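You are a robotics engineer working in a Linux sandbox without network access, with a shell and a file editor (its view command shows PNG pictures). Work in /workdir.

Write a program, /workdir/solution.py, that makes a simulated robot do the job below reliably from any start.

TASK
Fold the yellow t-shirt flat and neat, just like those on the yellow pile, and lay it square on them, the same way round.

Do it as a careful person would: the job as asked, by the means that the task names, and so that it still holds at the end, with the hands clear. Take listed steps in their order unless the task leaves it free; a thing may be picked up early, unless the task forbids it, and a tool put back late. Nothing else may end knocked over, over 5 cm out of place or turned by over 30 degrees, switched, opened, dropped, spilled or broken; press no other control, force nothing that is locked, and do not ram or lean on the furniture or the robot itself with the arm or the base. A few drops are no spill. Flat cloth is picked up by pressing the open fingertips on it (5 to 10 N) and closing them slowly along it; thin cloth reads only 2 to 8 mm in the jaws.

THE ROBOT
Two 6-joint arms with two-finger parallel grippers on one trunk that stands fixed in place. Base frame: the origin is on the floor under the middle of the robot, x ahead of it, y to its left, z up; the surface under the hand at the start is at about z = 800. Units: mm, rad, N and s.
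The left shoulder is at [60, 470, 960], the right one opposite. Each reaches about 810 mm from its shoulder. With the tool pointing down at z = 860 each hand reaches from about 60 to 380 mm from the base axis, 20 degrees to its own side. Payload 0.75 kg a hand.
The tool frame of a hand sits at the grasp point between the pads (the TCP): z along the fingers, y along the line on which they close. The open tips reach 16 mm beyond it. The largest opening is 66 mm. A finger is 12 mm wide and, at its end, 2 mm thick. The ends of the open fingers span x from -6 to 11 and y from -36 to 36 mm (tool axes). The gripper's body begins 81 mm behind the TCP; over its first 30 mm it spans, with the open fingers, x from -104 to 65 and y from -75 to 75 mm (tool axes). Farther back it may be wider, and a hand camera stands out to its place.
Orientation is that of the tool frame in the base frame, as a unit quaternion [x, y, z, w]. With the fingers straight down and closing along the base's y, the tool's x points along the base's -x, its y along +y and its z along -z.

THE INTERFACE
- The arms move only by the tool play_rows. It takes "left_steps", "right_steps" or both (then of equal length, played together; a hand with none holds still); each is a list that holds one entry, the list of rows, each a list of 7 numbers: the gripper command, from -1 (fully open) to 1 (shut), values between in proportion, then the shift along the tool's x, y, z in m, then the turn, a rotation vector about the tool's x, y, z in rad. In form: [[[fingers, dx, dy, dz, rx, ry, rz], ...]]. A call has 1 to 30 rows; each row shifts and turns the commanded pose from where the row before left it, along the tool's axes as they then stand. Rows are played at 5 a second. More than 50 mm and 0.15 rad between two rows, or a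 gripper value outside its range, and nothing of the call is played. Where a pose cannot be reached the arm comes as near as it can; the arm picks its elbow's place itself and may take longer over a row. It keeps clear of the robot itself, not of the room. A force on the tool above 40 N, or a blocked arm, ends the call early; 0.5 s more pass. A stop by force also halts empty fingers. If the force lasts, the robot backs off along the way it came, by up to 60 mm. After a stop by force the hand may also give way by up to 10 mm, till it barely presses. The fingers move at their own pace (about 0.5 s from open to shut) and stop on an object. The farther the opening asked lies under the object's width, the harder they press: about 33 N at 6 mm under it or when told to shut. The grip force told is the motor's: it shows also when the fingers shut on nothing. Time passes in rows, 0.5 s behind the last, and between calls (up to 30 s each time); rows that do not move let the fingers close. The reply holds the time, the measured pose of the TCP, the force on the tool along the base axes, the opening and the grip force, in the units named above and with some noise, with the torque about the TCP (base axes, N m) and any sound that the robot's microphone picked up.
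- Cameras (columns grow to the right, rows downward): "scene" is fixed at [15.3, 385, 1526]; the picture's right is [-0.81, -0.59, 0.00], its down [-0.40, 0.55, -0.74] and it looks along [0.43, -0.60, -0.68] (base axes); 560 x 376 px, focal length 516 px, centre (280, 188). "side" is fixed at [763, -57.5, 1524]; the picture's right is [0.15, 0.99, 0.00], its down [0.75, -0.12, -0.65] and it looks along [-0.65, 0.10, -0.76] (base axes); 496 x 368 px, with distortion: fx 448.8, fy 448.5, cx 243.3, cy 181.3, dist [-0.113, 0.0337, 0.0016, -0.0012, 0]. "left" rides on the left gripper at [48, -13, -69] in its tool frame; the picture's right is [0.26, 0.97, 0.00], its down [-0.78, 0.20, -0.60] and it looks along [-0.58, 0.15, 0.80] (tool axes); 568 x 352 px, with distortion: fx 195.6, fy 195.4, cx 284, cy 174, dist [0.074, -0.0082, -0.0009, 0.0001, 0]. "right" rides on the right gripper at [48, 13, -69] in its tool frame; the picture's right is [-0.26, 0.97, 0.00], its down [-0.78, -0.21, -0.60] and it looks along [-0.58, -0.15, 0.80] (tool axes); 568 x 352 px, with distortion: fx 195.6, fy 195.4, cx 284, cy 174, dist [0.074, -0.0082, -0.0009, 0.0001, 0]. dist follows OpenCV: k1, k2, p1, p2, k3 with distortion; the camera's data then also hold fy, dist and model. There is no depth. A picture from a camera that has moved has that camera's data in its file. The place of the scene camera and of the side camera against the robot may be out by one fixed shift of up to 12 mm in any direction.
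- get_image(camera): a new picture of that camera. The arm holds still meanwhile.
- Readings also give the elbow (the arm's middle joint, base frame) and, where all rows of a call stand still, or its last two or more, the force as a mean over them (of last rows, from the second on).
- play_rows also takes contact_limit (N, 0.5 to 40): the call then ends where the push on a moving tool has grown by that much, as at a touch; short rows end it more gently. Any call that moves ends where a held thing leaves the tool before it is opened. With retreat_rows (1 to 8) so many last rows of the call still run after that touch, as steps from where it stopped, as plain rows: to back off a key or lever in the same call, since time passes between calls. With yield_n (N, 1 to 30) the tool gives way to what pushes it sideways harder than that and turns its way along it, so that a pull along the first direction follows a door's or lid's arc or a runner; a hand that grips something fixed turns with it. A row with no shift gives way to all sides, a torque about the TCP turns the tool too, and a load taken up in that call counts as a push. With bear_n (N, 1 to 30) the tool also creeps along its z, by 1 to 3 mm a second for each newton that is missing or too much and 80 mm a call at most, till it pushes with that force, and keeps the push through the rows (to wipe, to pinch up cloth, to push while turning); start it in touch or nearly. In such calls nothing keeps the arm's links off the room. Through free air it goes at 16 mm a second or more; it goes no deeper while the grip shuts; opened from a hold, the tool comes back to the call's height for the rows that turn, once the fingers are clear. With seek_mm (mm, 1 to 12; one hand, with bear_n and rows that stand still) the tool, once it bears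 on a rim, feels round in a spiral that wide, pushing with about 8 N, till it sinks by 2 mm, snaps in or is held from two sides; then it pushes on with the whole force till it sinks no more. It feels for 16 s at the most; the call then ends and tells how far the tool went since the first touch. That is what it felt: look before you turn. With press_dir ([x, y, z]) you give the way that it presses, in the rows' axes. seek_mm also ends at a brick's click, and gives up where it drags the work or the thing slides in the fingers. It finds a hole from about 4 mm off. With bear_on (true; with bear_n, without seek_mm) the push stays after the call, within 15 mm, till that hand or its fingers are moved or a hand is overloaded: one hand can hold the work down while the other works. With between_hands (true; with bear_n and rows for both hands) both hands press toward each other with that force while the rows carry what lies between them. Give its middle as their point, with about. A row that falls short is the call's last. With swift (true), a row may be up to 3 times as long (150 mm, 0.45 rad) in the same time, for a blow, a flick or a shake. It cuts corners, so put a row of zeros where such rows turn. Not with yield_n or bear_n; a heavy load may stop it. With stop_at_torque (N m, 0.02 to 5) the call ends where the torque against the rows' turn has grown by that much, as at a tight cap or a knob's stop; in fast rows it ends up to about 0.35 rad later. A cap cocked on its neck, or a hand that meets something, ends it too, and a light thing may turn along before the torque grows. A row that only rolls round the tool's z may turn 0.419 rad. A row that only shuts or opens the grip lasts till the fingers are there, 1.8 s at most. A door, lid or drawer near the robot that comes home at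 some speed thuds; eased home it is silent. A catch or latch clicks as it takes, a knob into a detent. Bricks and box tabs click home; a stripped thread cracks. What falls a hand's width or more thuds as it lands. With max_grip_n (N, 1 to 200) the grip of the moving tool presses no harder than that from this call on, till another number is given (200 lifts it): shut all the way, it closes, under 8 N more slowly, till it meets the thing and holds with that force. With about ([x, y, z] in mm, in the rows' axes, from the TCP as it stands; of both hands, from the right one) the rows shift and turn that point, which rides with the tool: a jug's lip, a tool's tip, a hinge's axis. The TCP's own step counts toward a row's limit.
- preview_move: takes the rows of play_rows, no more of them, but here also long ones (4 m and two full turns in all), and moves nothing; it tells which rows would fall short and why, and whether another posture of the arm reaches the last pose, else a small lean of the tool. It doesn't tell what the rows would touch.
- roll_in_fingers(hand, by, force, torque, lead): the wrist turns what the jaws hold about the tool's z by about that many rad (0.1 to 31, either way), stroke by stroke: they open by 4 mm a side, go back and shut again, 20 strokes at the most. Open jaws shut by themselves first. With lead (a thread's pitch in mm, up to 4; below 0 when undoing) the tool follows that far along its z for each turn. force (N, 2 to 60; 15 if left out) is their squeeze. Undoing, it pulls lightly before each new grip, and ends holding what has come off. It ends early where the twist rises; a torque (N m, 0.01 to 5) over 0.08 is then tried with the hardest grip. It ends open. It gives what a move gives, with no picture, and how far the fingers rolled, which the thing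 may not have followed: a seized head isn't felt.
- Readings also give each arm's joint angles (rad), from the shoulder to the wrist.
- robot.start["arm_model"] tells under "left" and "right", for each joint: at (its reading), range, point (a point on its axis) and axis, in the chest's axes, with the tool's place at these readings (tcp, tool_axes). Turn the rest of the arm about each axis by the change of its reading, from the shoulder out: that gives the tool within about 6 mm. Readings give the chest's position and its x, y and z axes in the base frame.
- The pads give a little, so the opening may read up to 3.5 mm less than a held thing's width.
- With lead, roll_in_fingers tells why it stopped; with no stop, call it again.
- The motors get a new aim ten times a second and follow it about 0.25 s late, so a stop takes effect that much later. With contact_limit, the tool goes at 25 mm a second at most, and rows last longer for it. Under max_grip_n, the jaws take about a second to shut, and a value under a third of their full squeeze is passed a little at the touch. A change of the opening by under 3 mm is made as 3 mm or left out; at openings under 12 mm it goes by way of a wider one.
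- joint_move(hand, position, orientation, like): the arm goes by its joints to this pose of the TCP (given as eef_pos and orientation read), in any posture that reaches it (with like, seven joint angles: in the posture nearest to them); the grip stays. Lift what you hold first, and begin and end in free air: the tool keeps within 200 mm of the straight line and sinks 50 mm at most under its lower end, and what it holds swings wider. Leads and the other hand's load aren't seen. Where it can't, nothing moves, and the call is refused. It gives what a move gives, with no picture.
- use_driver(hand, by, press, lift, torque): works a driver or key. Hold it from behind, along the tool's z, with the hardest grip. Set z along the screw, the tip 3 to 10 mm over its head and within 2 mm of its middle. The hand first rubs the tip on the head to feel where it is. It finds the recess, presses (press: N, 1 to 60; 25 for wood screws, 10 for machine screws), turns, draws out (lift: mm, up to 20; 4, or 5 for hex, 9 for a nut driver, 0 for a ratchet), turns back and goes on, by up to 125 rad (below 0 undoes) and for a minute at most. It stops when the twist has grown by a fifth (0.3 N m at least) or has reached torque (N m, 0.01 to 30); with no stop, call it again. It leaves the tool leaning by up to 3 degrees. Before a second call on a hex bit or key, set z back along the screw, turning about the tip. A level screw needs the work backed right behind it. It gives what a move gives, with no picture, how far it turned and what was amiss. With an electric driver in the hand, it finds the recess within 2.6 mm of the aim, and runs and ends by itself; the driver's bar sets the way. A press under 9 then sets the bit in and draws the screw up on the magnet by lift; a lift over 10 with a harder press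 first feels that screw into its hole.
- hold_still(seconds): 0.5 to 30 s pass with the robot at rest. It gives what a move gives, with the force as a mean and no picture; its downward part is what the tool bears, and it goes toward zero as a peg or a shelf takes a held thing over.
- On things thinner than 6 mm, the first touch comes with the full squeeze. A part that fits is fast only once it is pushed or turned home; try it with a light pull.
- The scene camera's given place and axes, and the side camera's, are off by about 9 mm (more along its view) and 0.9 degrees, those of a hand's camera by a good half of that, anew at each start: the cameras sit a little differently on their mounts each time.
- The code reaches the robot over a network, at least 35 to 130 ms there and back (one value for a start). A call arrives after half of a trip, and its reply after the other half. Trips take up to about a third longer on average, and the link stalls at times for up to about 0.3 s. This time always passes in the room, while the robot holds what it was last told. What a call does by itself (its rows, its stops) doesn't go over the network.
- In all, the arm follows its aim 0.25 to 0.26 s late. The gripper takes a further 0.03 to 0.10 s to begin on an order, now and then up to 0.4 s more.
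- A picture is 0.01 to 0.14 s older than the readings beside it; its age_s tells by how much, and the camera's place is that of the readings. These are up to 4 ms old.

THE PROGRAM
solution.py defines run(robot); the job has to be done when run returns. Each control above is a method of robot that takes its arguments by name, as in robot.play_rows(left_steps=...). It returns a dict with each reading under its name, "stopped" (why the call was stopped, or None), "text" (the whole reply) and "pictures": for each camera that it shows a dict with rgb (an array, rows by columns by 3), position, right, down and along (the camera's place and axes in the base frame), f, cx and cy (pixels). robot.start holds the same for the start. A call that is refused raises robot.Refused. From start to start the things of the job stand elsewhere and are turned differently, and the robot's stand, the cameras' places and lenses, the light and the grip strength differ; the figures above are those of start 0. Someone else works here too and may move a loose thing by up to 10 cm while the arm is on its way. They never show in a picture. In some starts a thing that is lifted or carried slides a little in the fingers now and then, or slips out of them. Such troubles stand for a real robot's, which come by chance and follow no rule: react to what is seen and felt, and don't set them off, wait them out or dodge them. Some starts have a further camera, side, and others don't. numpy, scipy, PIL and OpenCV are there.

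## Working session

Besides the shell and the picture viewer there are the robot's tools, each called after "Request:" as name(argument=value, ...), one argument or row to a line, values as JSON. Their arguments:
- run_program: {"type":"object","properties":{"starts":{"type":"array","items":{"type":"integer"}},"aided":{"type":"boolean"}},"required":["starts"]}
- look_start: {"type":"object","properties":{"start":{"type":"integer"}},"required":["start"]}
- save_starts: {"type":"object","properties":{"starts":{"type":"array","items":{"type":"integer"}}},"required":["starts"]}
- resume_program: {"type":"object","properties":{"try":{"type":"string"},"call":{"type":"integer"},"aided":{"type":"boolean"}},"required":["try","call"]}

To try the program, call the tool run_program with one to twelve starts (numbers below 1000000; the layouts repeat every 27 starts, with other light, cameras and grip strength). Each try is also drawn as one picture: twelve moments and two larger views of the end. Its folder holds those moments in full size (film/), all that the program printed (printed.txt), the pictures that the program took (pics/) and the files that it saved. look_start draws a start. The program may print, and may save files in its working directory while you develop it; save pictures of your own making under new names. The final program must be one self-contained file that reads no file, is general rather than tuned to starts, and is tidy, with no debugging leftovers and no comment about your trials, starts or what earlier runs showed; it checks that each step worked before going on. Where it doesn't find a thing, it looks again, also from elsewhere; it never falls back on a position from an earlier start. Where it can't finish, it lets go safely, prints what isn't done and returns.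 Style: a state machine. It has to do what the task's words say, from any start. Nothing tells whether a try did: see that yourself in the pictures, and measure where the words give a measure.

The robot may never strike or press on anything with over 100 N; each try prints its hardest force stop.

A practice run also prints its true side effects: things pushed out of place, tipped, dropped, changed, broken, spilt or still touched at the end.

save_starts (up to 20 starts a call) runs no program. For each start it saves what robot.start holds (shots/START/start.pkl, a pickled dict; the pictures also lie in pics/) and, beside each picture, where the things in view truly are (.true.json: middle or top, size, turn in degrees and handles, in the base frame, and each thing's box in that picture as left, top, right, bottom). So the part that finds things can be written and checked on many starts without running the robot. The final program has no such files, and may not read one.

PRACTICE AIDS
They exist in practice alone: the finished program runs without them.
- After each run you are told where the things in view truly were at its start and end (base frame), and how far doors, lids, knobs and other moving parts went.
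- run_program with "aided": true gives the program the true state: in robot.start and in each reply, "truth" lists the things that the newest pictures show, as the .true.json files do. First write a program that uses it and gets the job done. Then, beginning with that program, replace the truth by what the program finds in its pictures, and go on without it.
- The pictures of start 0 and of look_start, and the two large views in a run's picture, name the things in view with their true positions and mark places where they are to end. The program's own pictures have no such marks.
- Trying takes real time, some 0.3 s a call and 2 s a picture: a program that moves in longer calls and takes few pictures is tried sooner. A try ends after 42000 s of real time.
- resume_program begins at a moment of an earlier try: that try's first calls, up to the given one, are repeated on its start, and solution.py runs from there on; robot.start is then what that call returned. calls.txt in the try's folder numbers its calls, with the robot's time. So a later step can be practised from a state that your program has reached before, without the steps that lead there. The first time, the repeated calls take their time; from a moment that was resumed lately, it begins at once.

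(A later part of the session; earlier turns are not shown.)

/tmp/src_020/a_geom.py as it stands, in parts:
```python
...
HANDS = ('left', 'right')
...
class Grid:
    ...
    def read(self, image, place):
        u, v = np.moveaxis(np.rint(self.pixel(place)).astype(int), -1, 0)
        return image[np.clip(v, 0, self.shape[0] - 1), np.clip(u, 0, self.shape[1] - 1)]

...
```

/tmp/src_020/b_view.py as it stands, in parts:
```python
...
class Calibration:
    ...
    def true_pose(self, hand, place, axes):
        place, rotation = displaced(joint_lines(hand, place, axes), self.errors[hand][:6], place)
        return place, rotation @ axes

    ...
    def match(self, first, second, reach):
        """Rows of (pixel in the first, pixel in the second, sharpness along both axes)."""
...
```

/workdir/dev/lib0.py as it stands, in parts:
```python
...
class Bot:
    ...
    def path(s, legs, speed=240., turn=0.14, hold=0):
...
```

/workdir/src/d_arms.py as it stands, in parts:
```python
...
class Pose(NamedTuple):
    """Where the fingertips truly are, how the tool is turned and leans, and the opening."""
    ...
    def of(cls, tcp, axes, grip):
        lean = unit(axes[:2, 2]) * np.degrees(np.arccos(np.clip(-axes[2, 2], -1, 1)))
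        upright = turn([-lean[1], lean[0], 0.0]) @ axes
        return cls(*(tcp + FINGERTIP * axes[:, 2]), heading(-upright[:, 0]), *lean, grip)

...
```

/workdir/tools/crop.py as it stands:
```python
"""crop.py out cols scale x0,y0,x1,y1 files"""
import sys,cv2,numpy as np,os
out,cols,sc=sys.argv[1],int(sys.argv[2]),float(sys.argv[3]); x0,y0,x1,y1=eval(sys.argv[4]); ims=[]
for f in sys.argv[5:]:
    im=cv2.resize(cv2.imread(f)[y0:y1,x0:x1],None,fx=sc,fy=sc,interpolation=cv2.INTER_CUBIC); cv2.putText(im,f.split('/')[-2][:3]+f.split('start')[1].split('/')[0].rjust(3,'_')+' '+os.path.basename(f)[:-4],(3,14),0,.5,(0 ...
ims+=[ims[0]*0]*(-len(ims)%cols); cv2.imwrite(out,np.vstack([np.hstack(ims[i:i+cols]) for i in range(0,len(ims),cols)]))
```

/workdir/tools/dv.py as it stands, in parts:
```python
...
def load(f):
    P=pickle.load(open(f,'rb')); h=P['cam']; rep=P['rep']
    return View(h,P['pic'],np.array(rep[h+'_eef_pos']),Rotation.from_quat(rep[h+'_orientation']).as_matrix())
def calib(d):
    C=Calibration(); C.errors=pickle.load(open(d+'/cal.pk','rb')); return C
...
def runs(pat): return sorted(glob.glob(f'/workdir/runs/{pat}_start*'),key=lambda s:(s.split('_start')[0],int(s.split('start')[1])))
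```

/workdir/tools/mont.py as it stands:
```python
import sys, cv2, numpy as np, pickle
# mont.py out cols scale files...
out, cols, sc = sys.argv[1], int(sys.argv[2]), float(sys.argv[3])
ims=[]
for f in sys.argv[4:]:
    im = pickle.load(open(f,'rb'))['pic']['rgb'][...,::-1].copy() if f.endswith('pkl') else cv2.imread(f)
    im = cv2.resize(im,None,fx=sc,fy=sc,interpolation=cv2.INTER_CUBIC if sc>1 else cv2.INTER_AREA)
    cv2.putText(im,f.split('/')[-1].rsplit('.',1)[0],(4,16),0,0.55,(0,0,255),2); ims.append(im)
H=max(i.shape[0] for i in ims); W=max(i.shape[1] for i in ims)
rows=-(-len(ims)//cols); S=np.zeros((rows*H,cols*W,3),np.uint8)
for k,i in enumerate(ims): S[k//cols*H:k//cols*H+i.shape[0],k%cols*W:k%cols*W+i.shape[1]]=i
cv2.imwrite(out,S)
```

View /workdir/view/a.png

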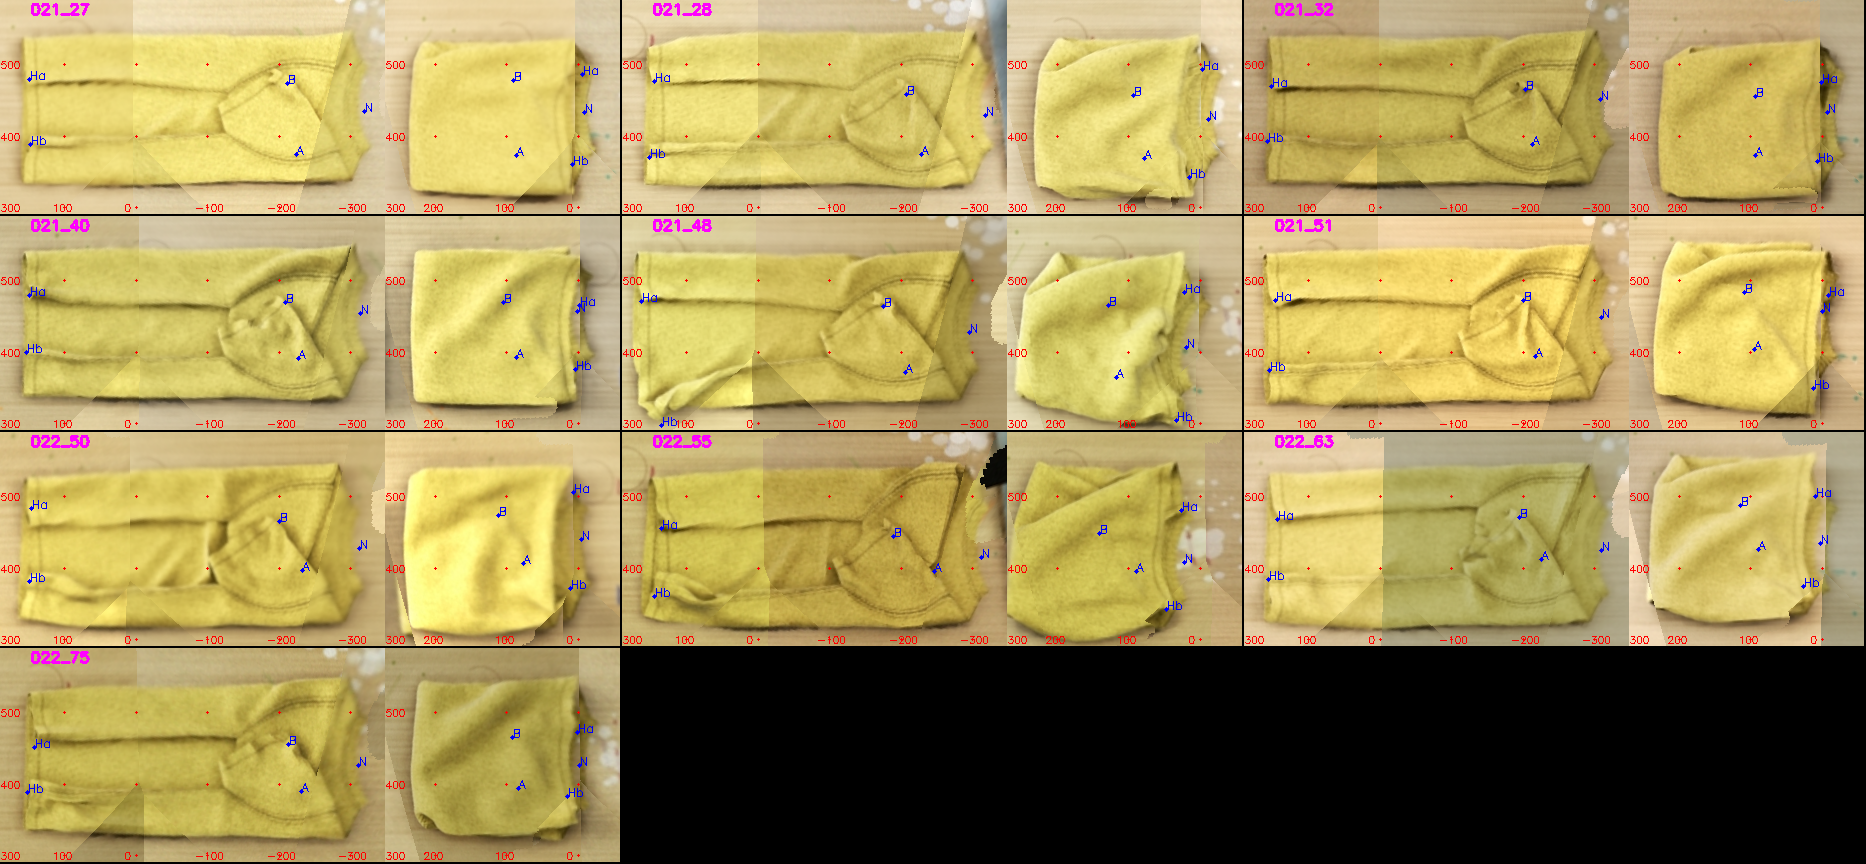

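```bash
cd /workdir; ls runs/022_start63/*stack* runs/022_start75/*stack*; python3 tools/mont.py view/a.png 4 0.9 runs/022_start63/k*stack* runs/022_start63/v*_stack_* runs/022_start75/k*stack* runs/022_start75/v*_stack_*; grep -A32 "== stack" runs/022_start75/log.txt | cut -c1-200
```

```text
runs/022_start63/k182_stack_side.png
runs/022_start63/k184_stack_side.png
runs/022_start63/k186_stack_side.png
runs/022_start63/k190_stack_side.png
runs/022_start63/k192_stack_side.png
runs/022_start63/s178_stack.pk
runs/022_start63/v056_stack_left.pkl
runs/022_start63/v057_stack_right.pkl
runs/022_start75/k138_stack_side.png
runs/022_start75/k140_stack_side.png
runs/022_start75/k142_stack_side.png
runs/022_start75/k146_stack_side.png
runs/022_start75/k148_stack_side.png
runs/022_start75/s134_stack.pk
runs/022_start75/v049_stack_left.pkl
runs/022_start75/v050_stack_right.pkl
== stack call 134 t 177.6
   truth [[383, 15, 806], [472, 1, 808], [394, 84, 810], [466, 92, 815]] neck [426.0, -1.0, 802.0] top 845.0 corners [[317, 23, 809], [540, 8, 809], [538, 220, 810], [339, 222, 815]]
   board truth [397.0, -185.0, 804.0] -1.0 top [398.0, -179.0, 840.0] -90.0 seen (array([ 404., -185.]), -2)
  #135 rows=7 t=180.7 dt=3.1 wall=3030
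      l [336, 48, 849, -92, 8, 0] err=[-0.9  0.8  1.4] F=[ 0.6 -0.9  0.9] open=61.5   
  #136 rows=13 t=183.9 dt=3.2 wall=3123
      l [371, 50, 792, -92, 21, -1] err=[-1.  -7.2 12.8] F=[-2.2 -0.4 11.2] open=7.2   
  #137 rows=10 t=186.5 dt=2.6 wall=3220
      l [371, 50, 816, -92, 46, -1] err=[-1.1 -1.6  5.5] F=[ 1.1 -1.3 -0.1] open=6.9
      r [531, 14, 855, -2, 30, 7] err=[ 0.8 -2.4 11.4] F=[0.8 0.9 0.4] open=63.0   
  #139 rows=13 t=189.8 dt=3.3 wall=3357
      l [371, 50, 816, -92, 46, -1] err=[-1.7  0.2  2.4] F=[-0.3  0.3  0.8] open=6.9
      r [529, 49, 797, -2, 31, 20] err=[ 4.   3.4 11.3] F=[ 0.6 -1.   5.6] open=8.1   
  #141 rows=7 t=192.0 dt=2.2 wall=3445
      l [367, 107, 950, -46, 57, -10] err=[-0.9  0.1  1. ] F=[ 1.3 -4.6 -0.2] open=6.9
      r [528, 78, 950, -10, 23, 34] err=[1.7 2.4 7.1] F=[-4.4 -3.4 -1.3] open=7.6   
  #145 rows=21 t=197.1 dt=5.1 wall=3620
      l [275, -109, 1069, -90, 0, -62] err=[-2.2  0.6 -0. ] F=[-2.5  4.2 -1.8] open=6.6
      r [275, -272, 1069, -90, -3, 0] err=[1.5 1.2 1.1] F=[ 2.6  1.9 -0.7] open=7.0   
  #147 rows=21 t=202.0 dt=4.9 wall=3810
      l [466, -109, 874, -9, 0, -62] err=[-1.8 -0.7  1.9] F=[-3.9  3.9  1.5] open=6.6
      r [466, -272, 885, -90, -33, 0] err=[3.2 2.5 2.9] F=[-6.6 -1.9 -0.9] open=7.0   
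  #149 rows=8 t=204.8 dt=2.8 wall=3893
      l [491, -10, 952, -9, 0, -62] err=[-2.7 -2.2  6.2] F=[ 4.7 -2.4 -0.2] open=23.6
      r [522, -272, 979, -90, 0, 0] err=[ 3.3 -0.4  1.4] F=[4.9 2.  1.6] open=30.0   
== inspect call 149 t 204.8
   truth [[495, -137, 860], [512, -219, 868], [407, -144, 865], [379, -199, 859]] neck [484.0, -189.0, 862.0] top 892.0 corners [[289, -268, 861], [506, -287, 861], [510, -87, 861], [306, -58, 879]]
   board truth [397.0, -185.0, 804.0] -1.0 top [398.0, -179.0, 840.0] -90.0 seen (array([ 404., -185.]), -2)
  #150 rows=13 t=208.0 dt=3.2 wall=3901
      l [298, 440, 1100, 0, 0, 0] err=[-4.7  2.4 -4.5] F=[ 2.7 -1.3  1.1] open=66.0
      r [294, -185, 1150, 0, 0, 0] err=[-0.2 -4.   2.5] F=[ 0.4 -1.1 -2.1] open=65.7   
  #152 rows=7 t=210.1 dt=2.1 wall=3908
      r [414, -260, 1150, 90, 0, 0] err=[ 1.7 -2.   2.1] F=[-4.  -2.6 -4.4] open=65.7   
```

View /workdir/view/a.png

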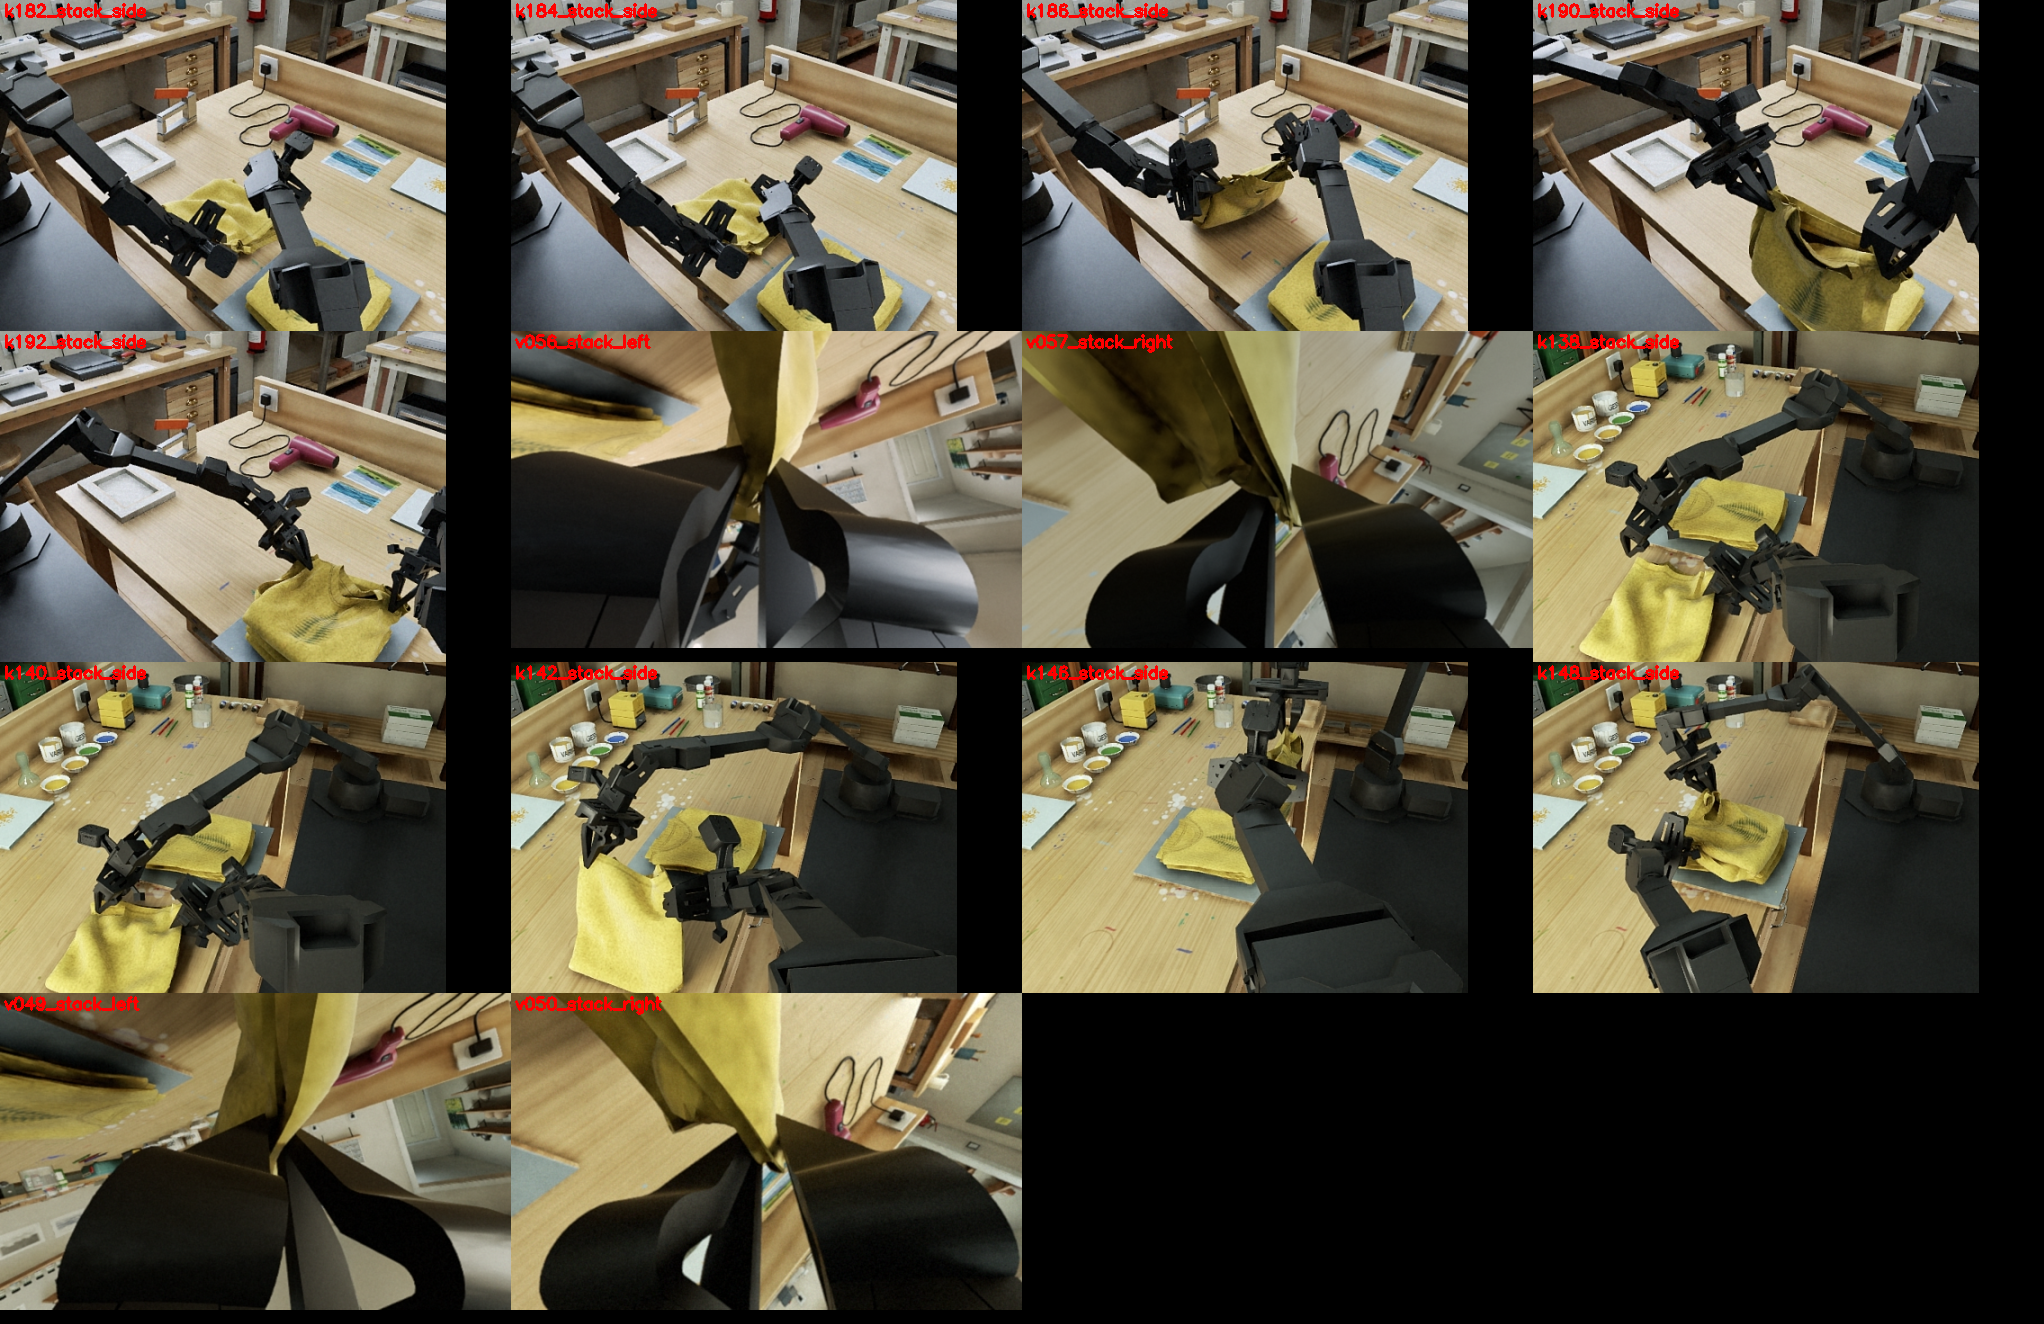

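```bash
cd /workdir; export OMP_NUM_THREADS=1; cat tools/dv.py | head -40; python3 - <<'E'
exec(open('/workdir/tools/dv.py').read())
import re
for d in runs('021')+runs('022')+runs('020'):
    F=sorted(glob.glob(d+'/v*_stack_*.pkl'))
    if not F: continue
    C=calib(d); print(d)
    P=sorted(glob.glob(d+'/v*_check_pack_*.pkl'))
    for f in P[-1:]+F[::2]:
        r=pickle.load(open(f,'rb'))['rep']
        t=[t for t in r['truth'] if t['name']=='yellow t-shirt']
        tips={h:np.array(Pose.of(*C.true_pose(h,np.array(r[h+'_eef_pos']),Rotation.from_quat(r[h+'_orientation']).as_matrix()),0)[:3]) for h in HANDS}
        if not t: continue
        t=t[0]; pts=dict(zip(['Hb','Ha','A','B','N'],np.array(t['own_corners']+[t['neck']])))
        if 'check_pack' in f:
            L=open(d+'/log.txt').read().split('== stack')[1].split('\n')
            for h in HANDS:
                for l in L:
                    m=re.match(r'\s+'+h[0]+r' (\[.*?\]) err=\[(.*?)\].*open=([\d.]+)',l)
                    if m and float(m[3])<15: tips[h]=np.array(eval(m[1])[:3])+np.array(m[2].split(),float); print('   ',h,tips[h].round(),m[3]); break
        print('  ',os.path.basename(f)[:16],'span',round(np.linalg.norm(tips['left']-tips['right'])),{k:(round(np.linalg.norm(p-tips['left'])),round(np.linalg.norm(p-tips['right']))) for k,p in pts.items()})
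E
```

```text
import pickle,glob,sys,time,os,json
for _f in sorted(glob.glob('/workdir/src/[a-y]_*.py')): exec(open(_f).read())
cv2.setNumThreads(1)
np.set_printoptions(precision=1,suppress=True,linewidth=200)
def load(f):
    P=pickle.load(open(f,'rb')); h=P['cam']; rep=P['rep']
    return View(h,P['pic'],np.array(rep[h+'_eef_pos']),Rotation.from_quat(rep[h+'_orientation']).as_matrix())
def calib(d):
    C=Calibration(); C.errors=pickle.load(open(d+'/cal.pk','rb')); return C
def photo(views,G,height=804):
    out=np.zeros((*G.shape,3),np.float32); best=np.zeros(G.shape)
    for v in views:
        w=Sight.classify(v,G,height)[2]; f,s=v.flatten(v.rgb,G,height); w=np.where(s,w+1e-15,0)
        out[w>best]=f[w>best]; best=np.maximum(w,best)
    return np.ascontiguousarray(out.clip(0,255).astype(np.uint8))
def px(G,p): return tuple(int(round(a)) for a in G.pixel(p))
def draw(im,G,poly,col=(255,0,0),closed=True): cv2.polylines(im,[np.rint(G.pixel(np.array(poly))).astype(np.int32)],closed,col,1)
def dot(im,G,p,t='',col=(0,0,255)):
    cv2.circle(im,px(G,p),2,col,-1); cv2.putText(im,t,px(G,p),0,0.4,col,1)
def ticks(im,G):
    lo=G.place(np.array(G.shape[::-1])); hi=G.origin
    for x in range(int(np.ceil(lo[0]/100))*100,int(hi[0]),100):
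        cv2.putText(im,str(x),(0,px(G,[x,0])[1]+4),0,0.33,(255,0,0),1)
        for y in range(int(np.ceil(lo[1]/100))*100,int(hi[1]),100): cv2.circle(im,px(G,[x,y]),1,(255,0,0),-1)
    for y in range(int(np.ceil(lo[1]/100))*100,int(hi[1]),100): cv2.putText(im,str(y),(px(G,[0,y])[0]-12,im.shape[0]-3),0,0.33,(255,0,0),1)
def sheet(ims, cols, out, labels=None):
    H=max(i.shape[0] for i in ims); W=max(i.shape[1] for i in ims)
    rows=-(-len(ims)//cols); S=np.zeros((rows*(H+2),min(cols,len(ims))*(W+2),3),np.uint8)
    for k,i in enumerate(ims):
        i=np.ascontiguousarray(i if i.ndim==3 else np.dstack([i]*3))
        if labels: cv2.putText(i,str(labels[k]),(30,14),0,0.5,(255,0,255),2)
        S[k//cols*(H+2):k//cols*(H+2)+i.shape[0],k%cols*(W+2):k%cols*(W+2)+i.shape[1]]=i
    cv2.imwrite(out,S[...,::-1])
def runs(pat): return sorted(glob.glob(f'/workdir/runs/{pat}_start*'),key=lambda s:(s.split('_start')[0],int(s.split('start')[1])))
/workdir/runs/022_start63
    left [372.  44. 805.] 7.6
    right [545.  58. 809.] 7.8
   v046_check_pack_ span 174 {'Hb': (18, 174), 'Ha': (133, 67), 'A': (70, 123), 'B': (136, 80), 'N': (76, 124)}
   v056_stack_left. span 174 {'Hb': (23, 158), 'Ha': (145, 44), 'A': (85, 129), 'B': (141, 98), 'N': (97, 95)}
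/workdir/runs/022_start75
    left [370.  43. 805.] 7.2
    right [533.  52. 808.] 8.1
   v039_check_pack_ span 163 {'Hb': (31, 155), 'Ha': (110, 80), 'A': (48, 143), 'B': (108, 78), 'N': (71, 120)}
   v049_stack_left. span 165 {'Hb': (39, 142), 'Ha': (126, 58), 'A': (53, 146), 'B': (112, 98), 'N': (89, 103)}
```

```bash
cd /workdir; python3 - <<'E'
import pickle,cv2,numpy as np,glob
ims=[]
for f in sorted(glob.glob('runs/022_start*/v*_stack_*.pkl'))+sorted(glob.glob('runs/021_start32/v*_stack_*.pkl'))[:2]:
    im=pickle.load(open(f,'rb'))['pic']['rgb'][...,::-1][20:260,150:420].astype(np.float32)
    im=(255*(im/255)**0.6).astype(np.uint8)
    im=cv2.resize(im,None,fx=2.3,fy=2.3,interpolation=cv2.INTER_CUBIC); cv2.putText(im,f[5:],(4,16),0,.55,(0,0,255),2); ims.append(im)
ims+=[ims[0]*0]*(-len(ims)%3)
cv2.imwrite('view/a.png',np.vstack([np.hstack(ims[i:i+3]) for i in range(0,len(ims),3)]))
E
python3 tools/crop.py view/b.png 2 4 220,170,460,368 runs/022_start63/k190* runs/022_start63/k192*
```

```text
(no output)
```

View /workdir/view/a.png

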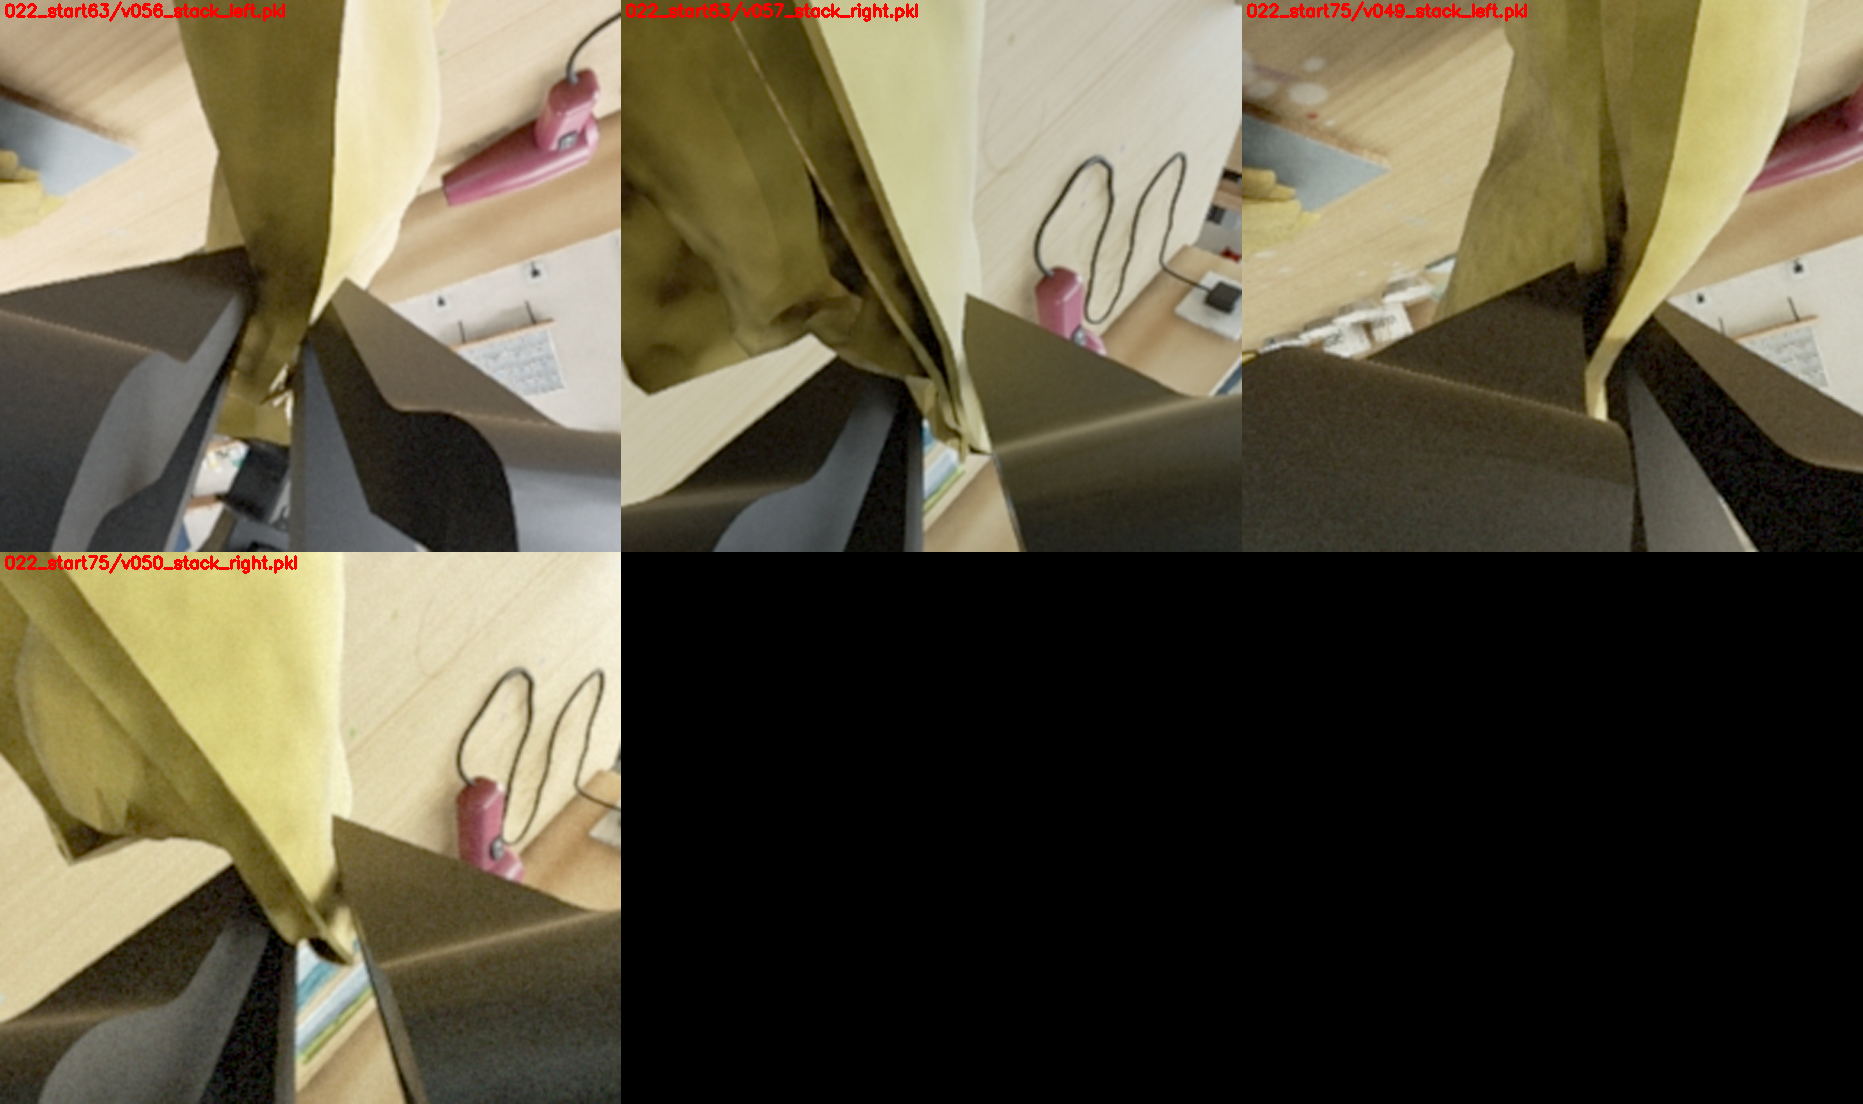

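View /workdir/view/b.png

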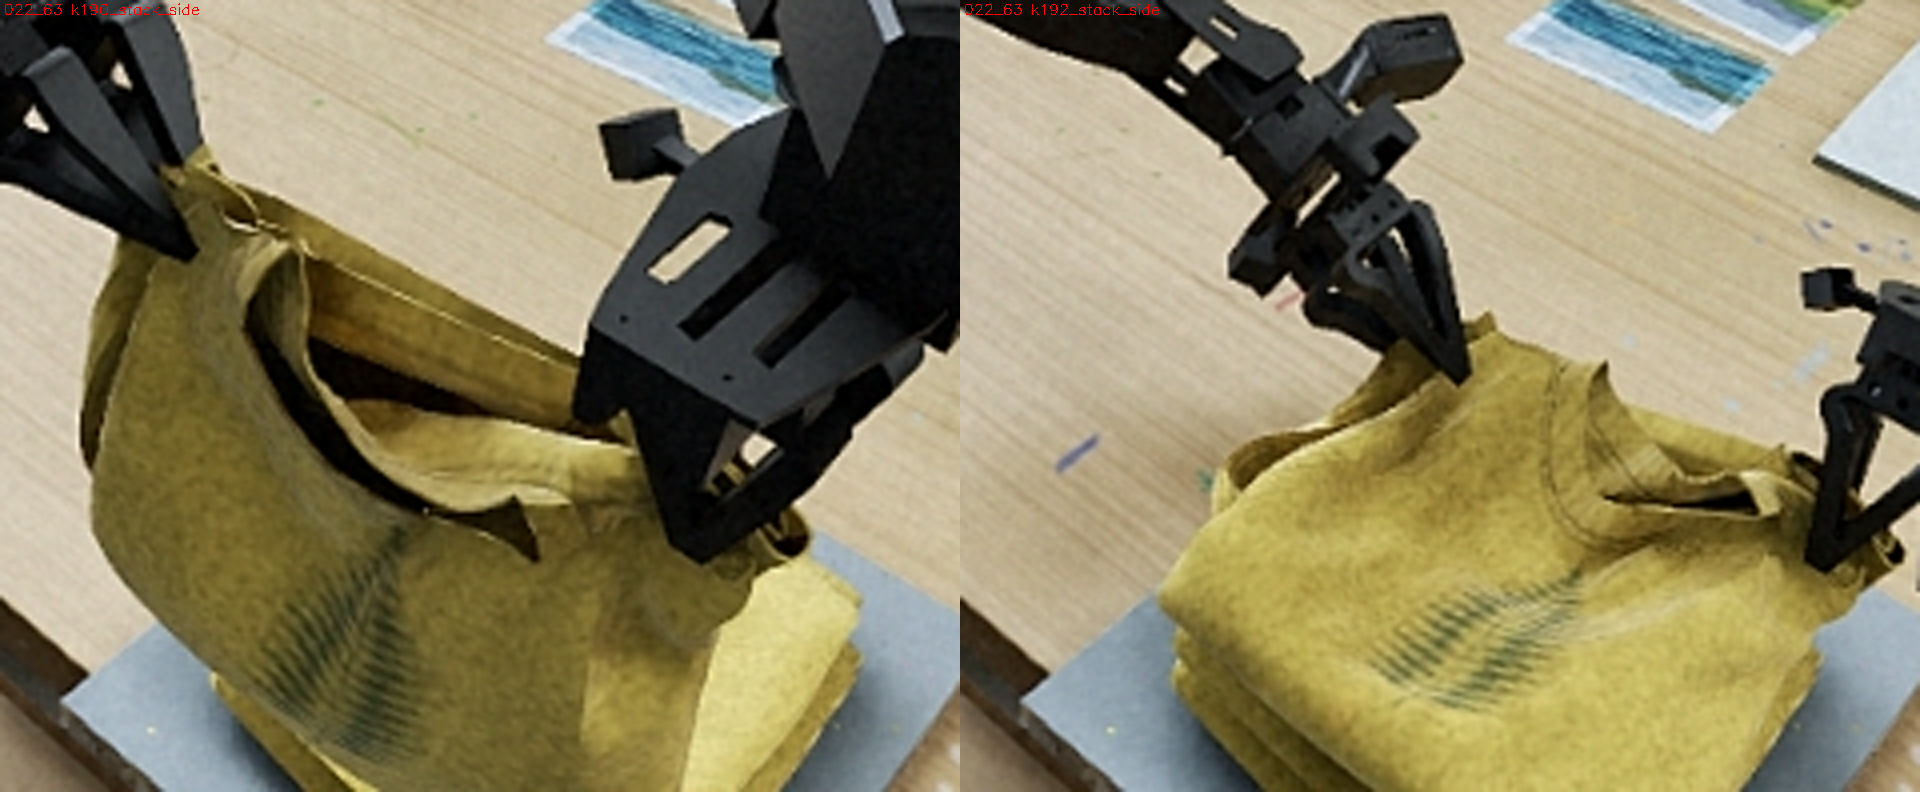

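```bash
cd /workdir; export OMP_NUM_THREADS=1
python3 tools/seq.py 022 57,50,66,72,75,54,55,63 assess 3.2 "(230,780,-400,360)"; for s in 57 50 66 72 75 54 55 63; do echo "--$s"; tr '\n' ' ' < runs/022_start$s/printed.txt | cut -c1-600; echo; done
```

```text
--57
12 calibrate | 30 pick_up | 34 trail | 44 take_tail | 56 spread | 60 assess | 78 lay_flat | 80 assess | 92 pick_up | 96 trail | 107 take_tail | 113 trail | 124 take_tail | 137 spread | 139 assess | 154 pick_up | 158 trail | 168 take_tail | 175 trail | 186 take_tail | 198 spread | 202 assess | 220 lay_flat | 224 assess | 243 lay_flat | 246 assess | 264 lay_flat | dev stop 

--50
12 calibrate | 29 pick_up | 33 trail | 43 take_tail | 54 spread | 56 assess | 73 lay_flat | 75 assess | 88 pick_up | 91 trail | 102 take_tail | 108 trail | 118 take_tail | 127 spread | 129 assess | 146 lay_flat | 148 assess | 166 lay_flat | 170 assess | 188 lay_flat | 190 assess | 207 lay_flat | 211 assess | 222 fold_near | 227 check_strip | 242 fold_half | 246 check_pack | fetch_pile: the pile is not in view 279 fetch_pile | dev stop 

--66
11 calibrate | 30 pick_up | 33 trail | 38 take_tail | 42 trail | 53 take_tail | 59 spread | 61 assess | 73 pick_up | 77 trail | 87 take_tail | 94 trail | 104 take_tail | 116 spread | 118 assess | 130 pick_up | 134 trail | 145 take_tail | 155 spread | 157 assess | 174 lay_flat | 177 assess | 189 pick_up | 192 trail | 202 take_tail | 208 trail | 219 take_tail | 230 spread | 231 assess | 245 pick_up | 250 trail | 260 take_tail | 267 trail | take_tail: a move fell short 273 take_tail | dev stop 

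--72
12 calibrate | 30 pick_up | 33 trail | 44 take_tail | 54 spread | 56 assess | 73 lay_flat | 75 assess | 87 pick_up | 91 trail | 101 take_tail | 108 trail | 118 take_tail | 130 spread | 132 assess | 145 pick_up | 150 trail | 160 take_tail | 168 trail | 178 take_tail | 189 spread | 191 assess | 204 pick_up | 208 trail | 218 take_tail | 227 spread | 229 assess | 246 lay_flat | 251 assess | dev stop 

--75
12 calibrate | 30 pick_up | 33 trail | 44 take_tail | 57 spread | 61 assess | 78 lay_flat | 82 assess | 100 lay_flat | 104 assess | 115 fold_near | 120 check_strip | 136 fold_half | 140 check_pack | 178 fetch_pile | 205 stack | 213 inspect | put_back: the pile is not in view 238 put_back | 249 recover | The shirt lies folded on the pile. 276 put_back | 

--54
13 calibrate | 32 pick_up | 35 trail | 46 take_tail | 58 spread | 62 assess | lay_flat: a move fell short 76 lay_flat | 80 recover | 82 trail | 93 take_tail | 104 spread | 109 assess | 124 pick_up | 127 trail | 138 take_tail | 144 trail | 156 take_tail | 169 spread | 174 assess | 189 pick_up | 192 trail | 204 take_tail | 210 trail | 221 take_tail | 231 spread | 236 assess | lay_flat: the left hand holds no cloth 252 lay_flat | dev stop 

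--55
12 calibrate | 30 pick_up | 33 trail | 43 take_tail | 53 spread | 57 assess | 74 lay_flat | 77 assess | 90 pick_up | 95 trail | 105 take_tail | 111 trail | 122 take_tail | 133 spread | 138 assess | 155 lay_flat | 160 assess | 177 lay_flat | 181 assess | 193 fold_near | 197 check_strip | 212 fold_half | 217 check_pack | 221 assess | 237 pick_up | 240 trail | 245 take_tail | 249 trail | 259 take_tail | 266 trail | 271 take_tail | 274 trail | 285 take_tail | 294 spread | dev stop 

--63
12 calibrate | 30 pick_up | 33 trail | 43 take_tail | 54 spread | 56 assess | 75 lay_flat | 77 assess | 90 pick_up | 95 trail | 105 take_tail | 112 trail | 122 take_tail | 133 spread | 135 assess | 153 lay_flat | 156 assess | 174 lay_flat | 178 assess | 190 fold_near | 194 check_strip | 210 fold_half | 214 check_pack | 252 fetch_pile | 279 stack | 287 inspect | put_back: the pile is not in view 312 put_back | dev stop 
```

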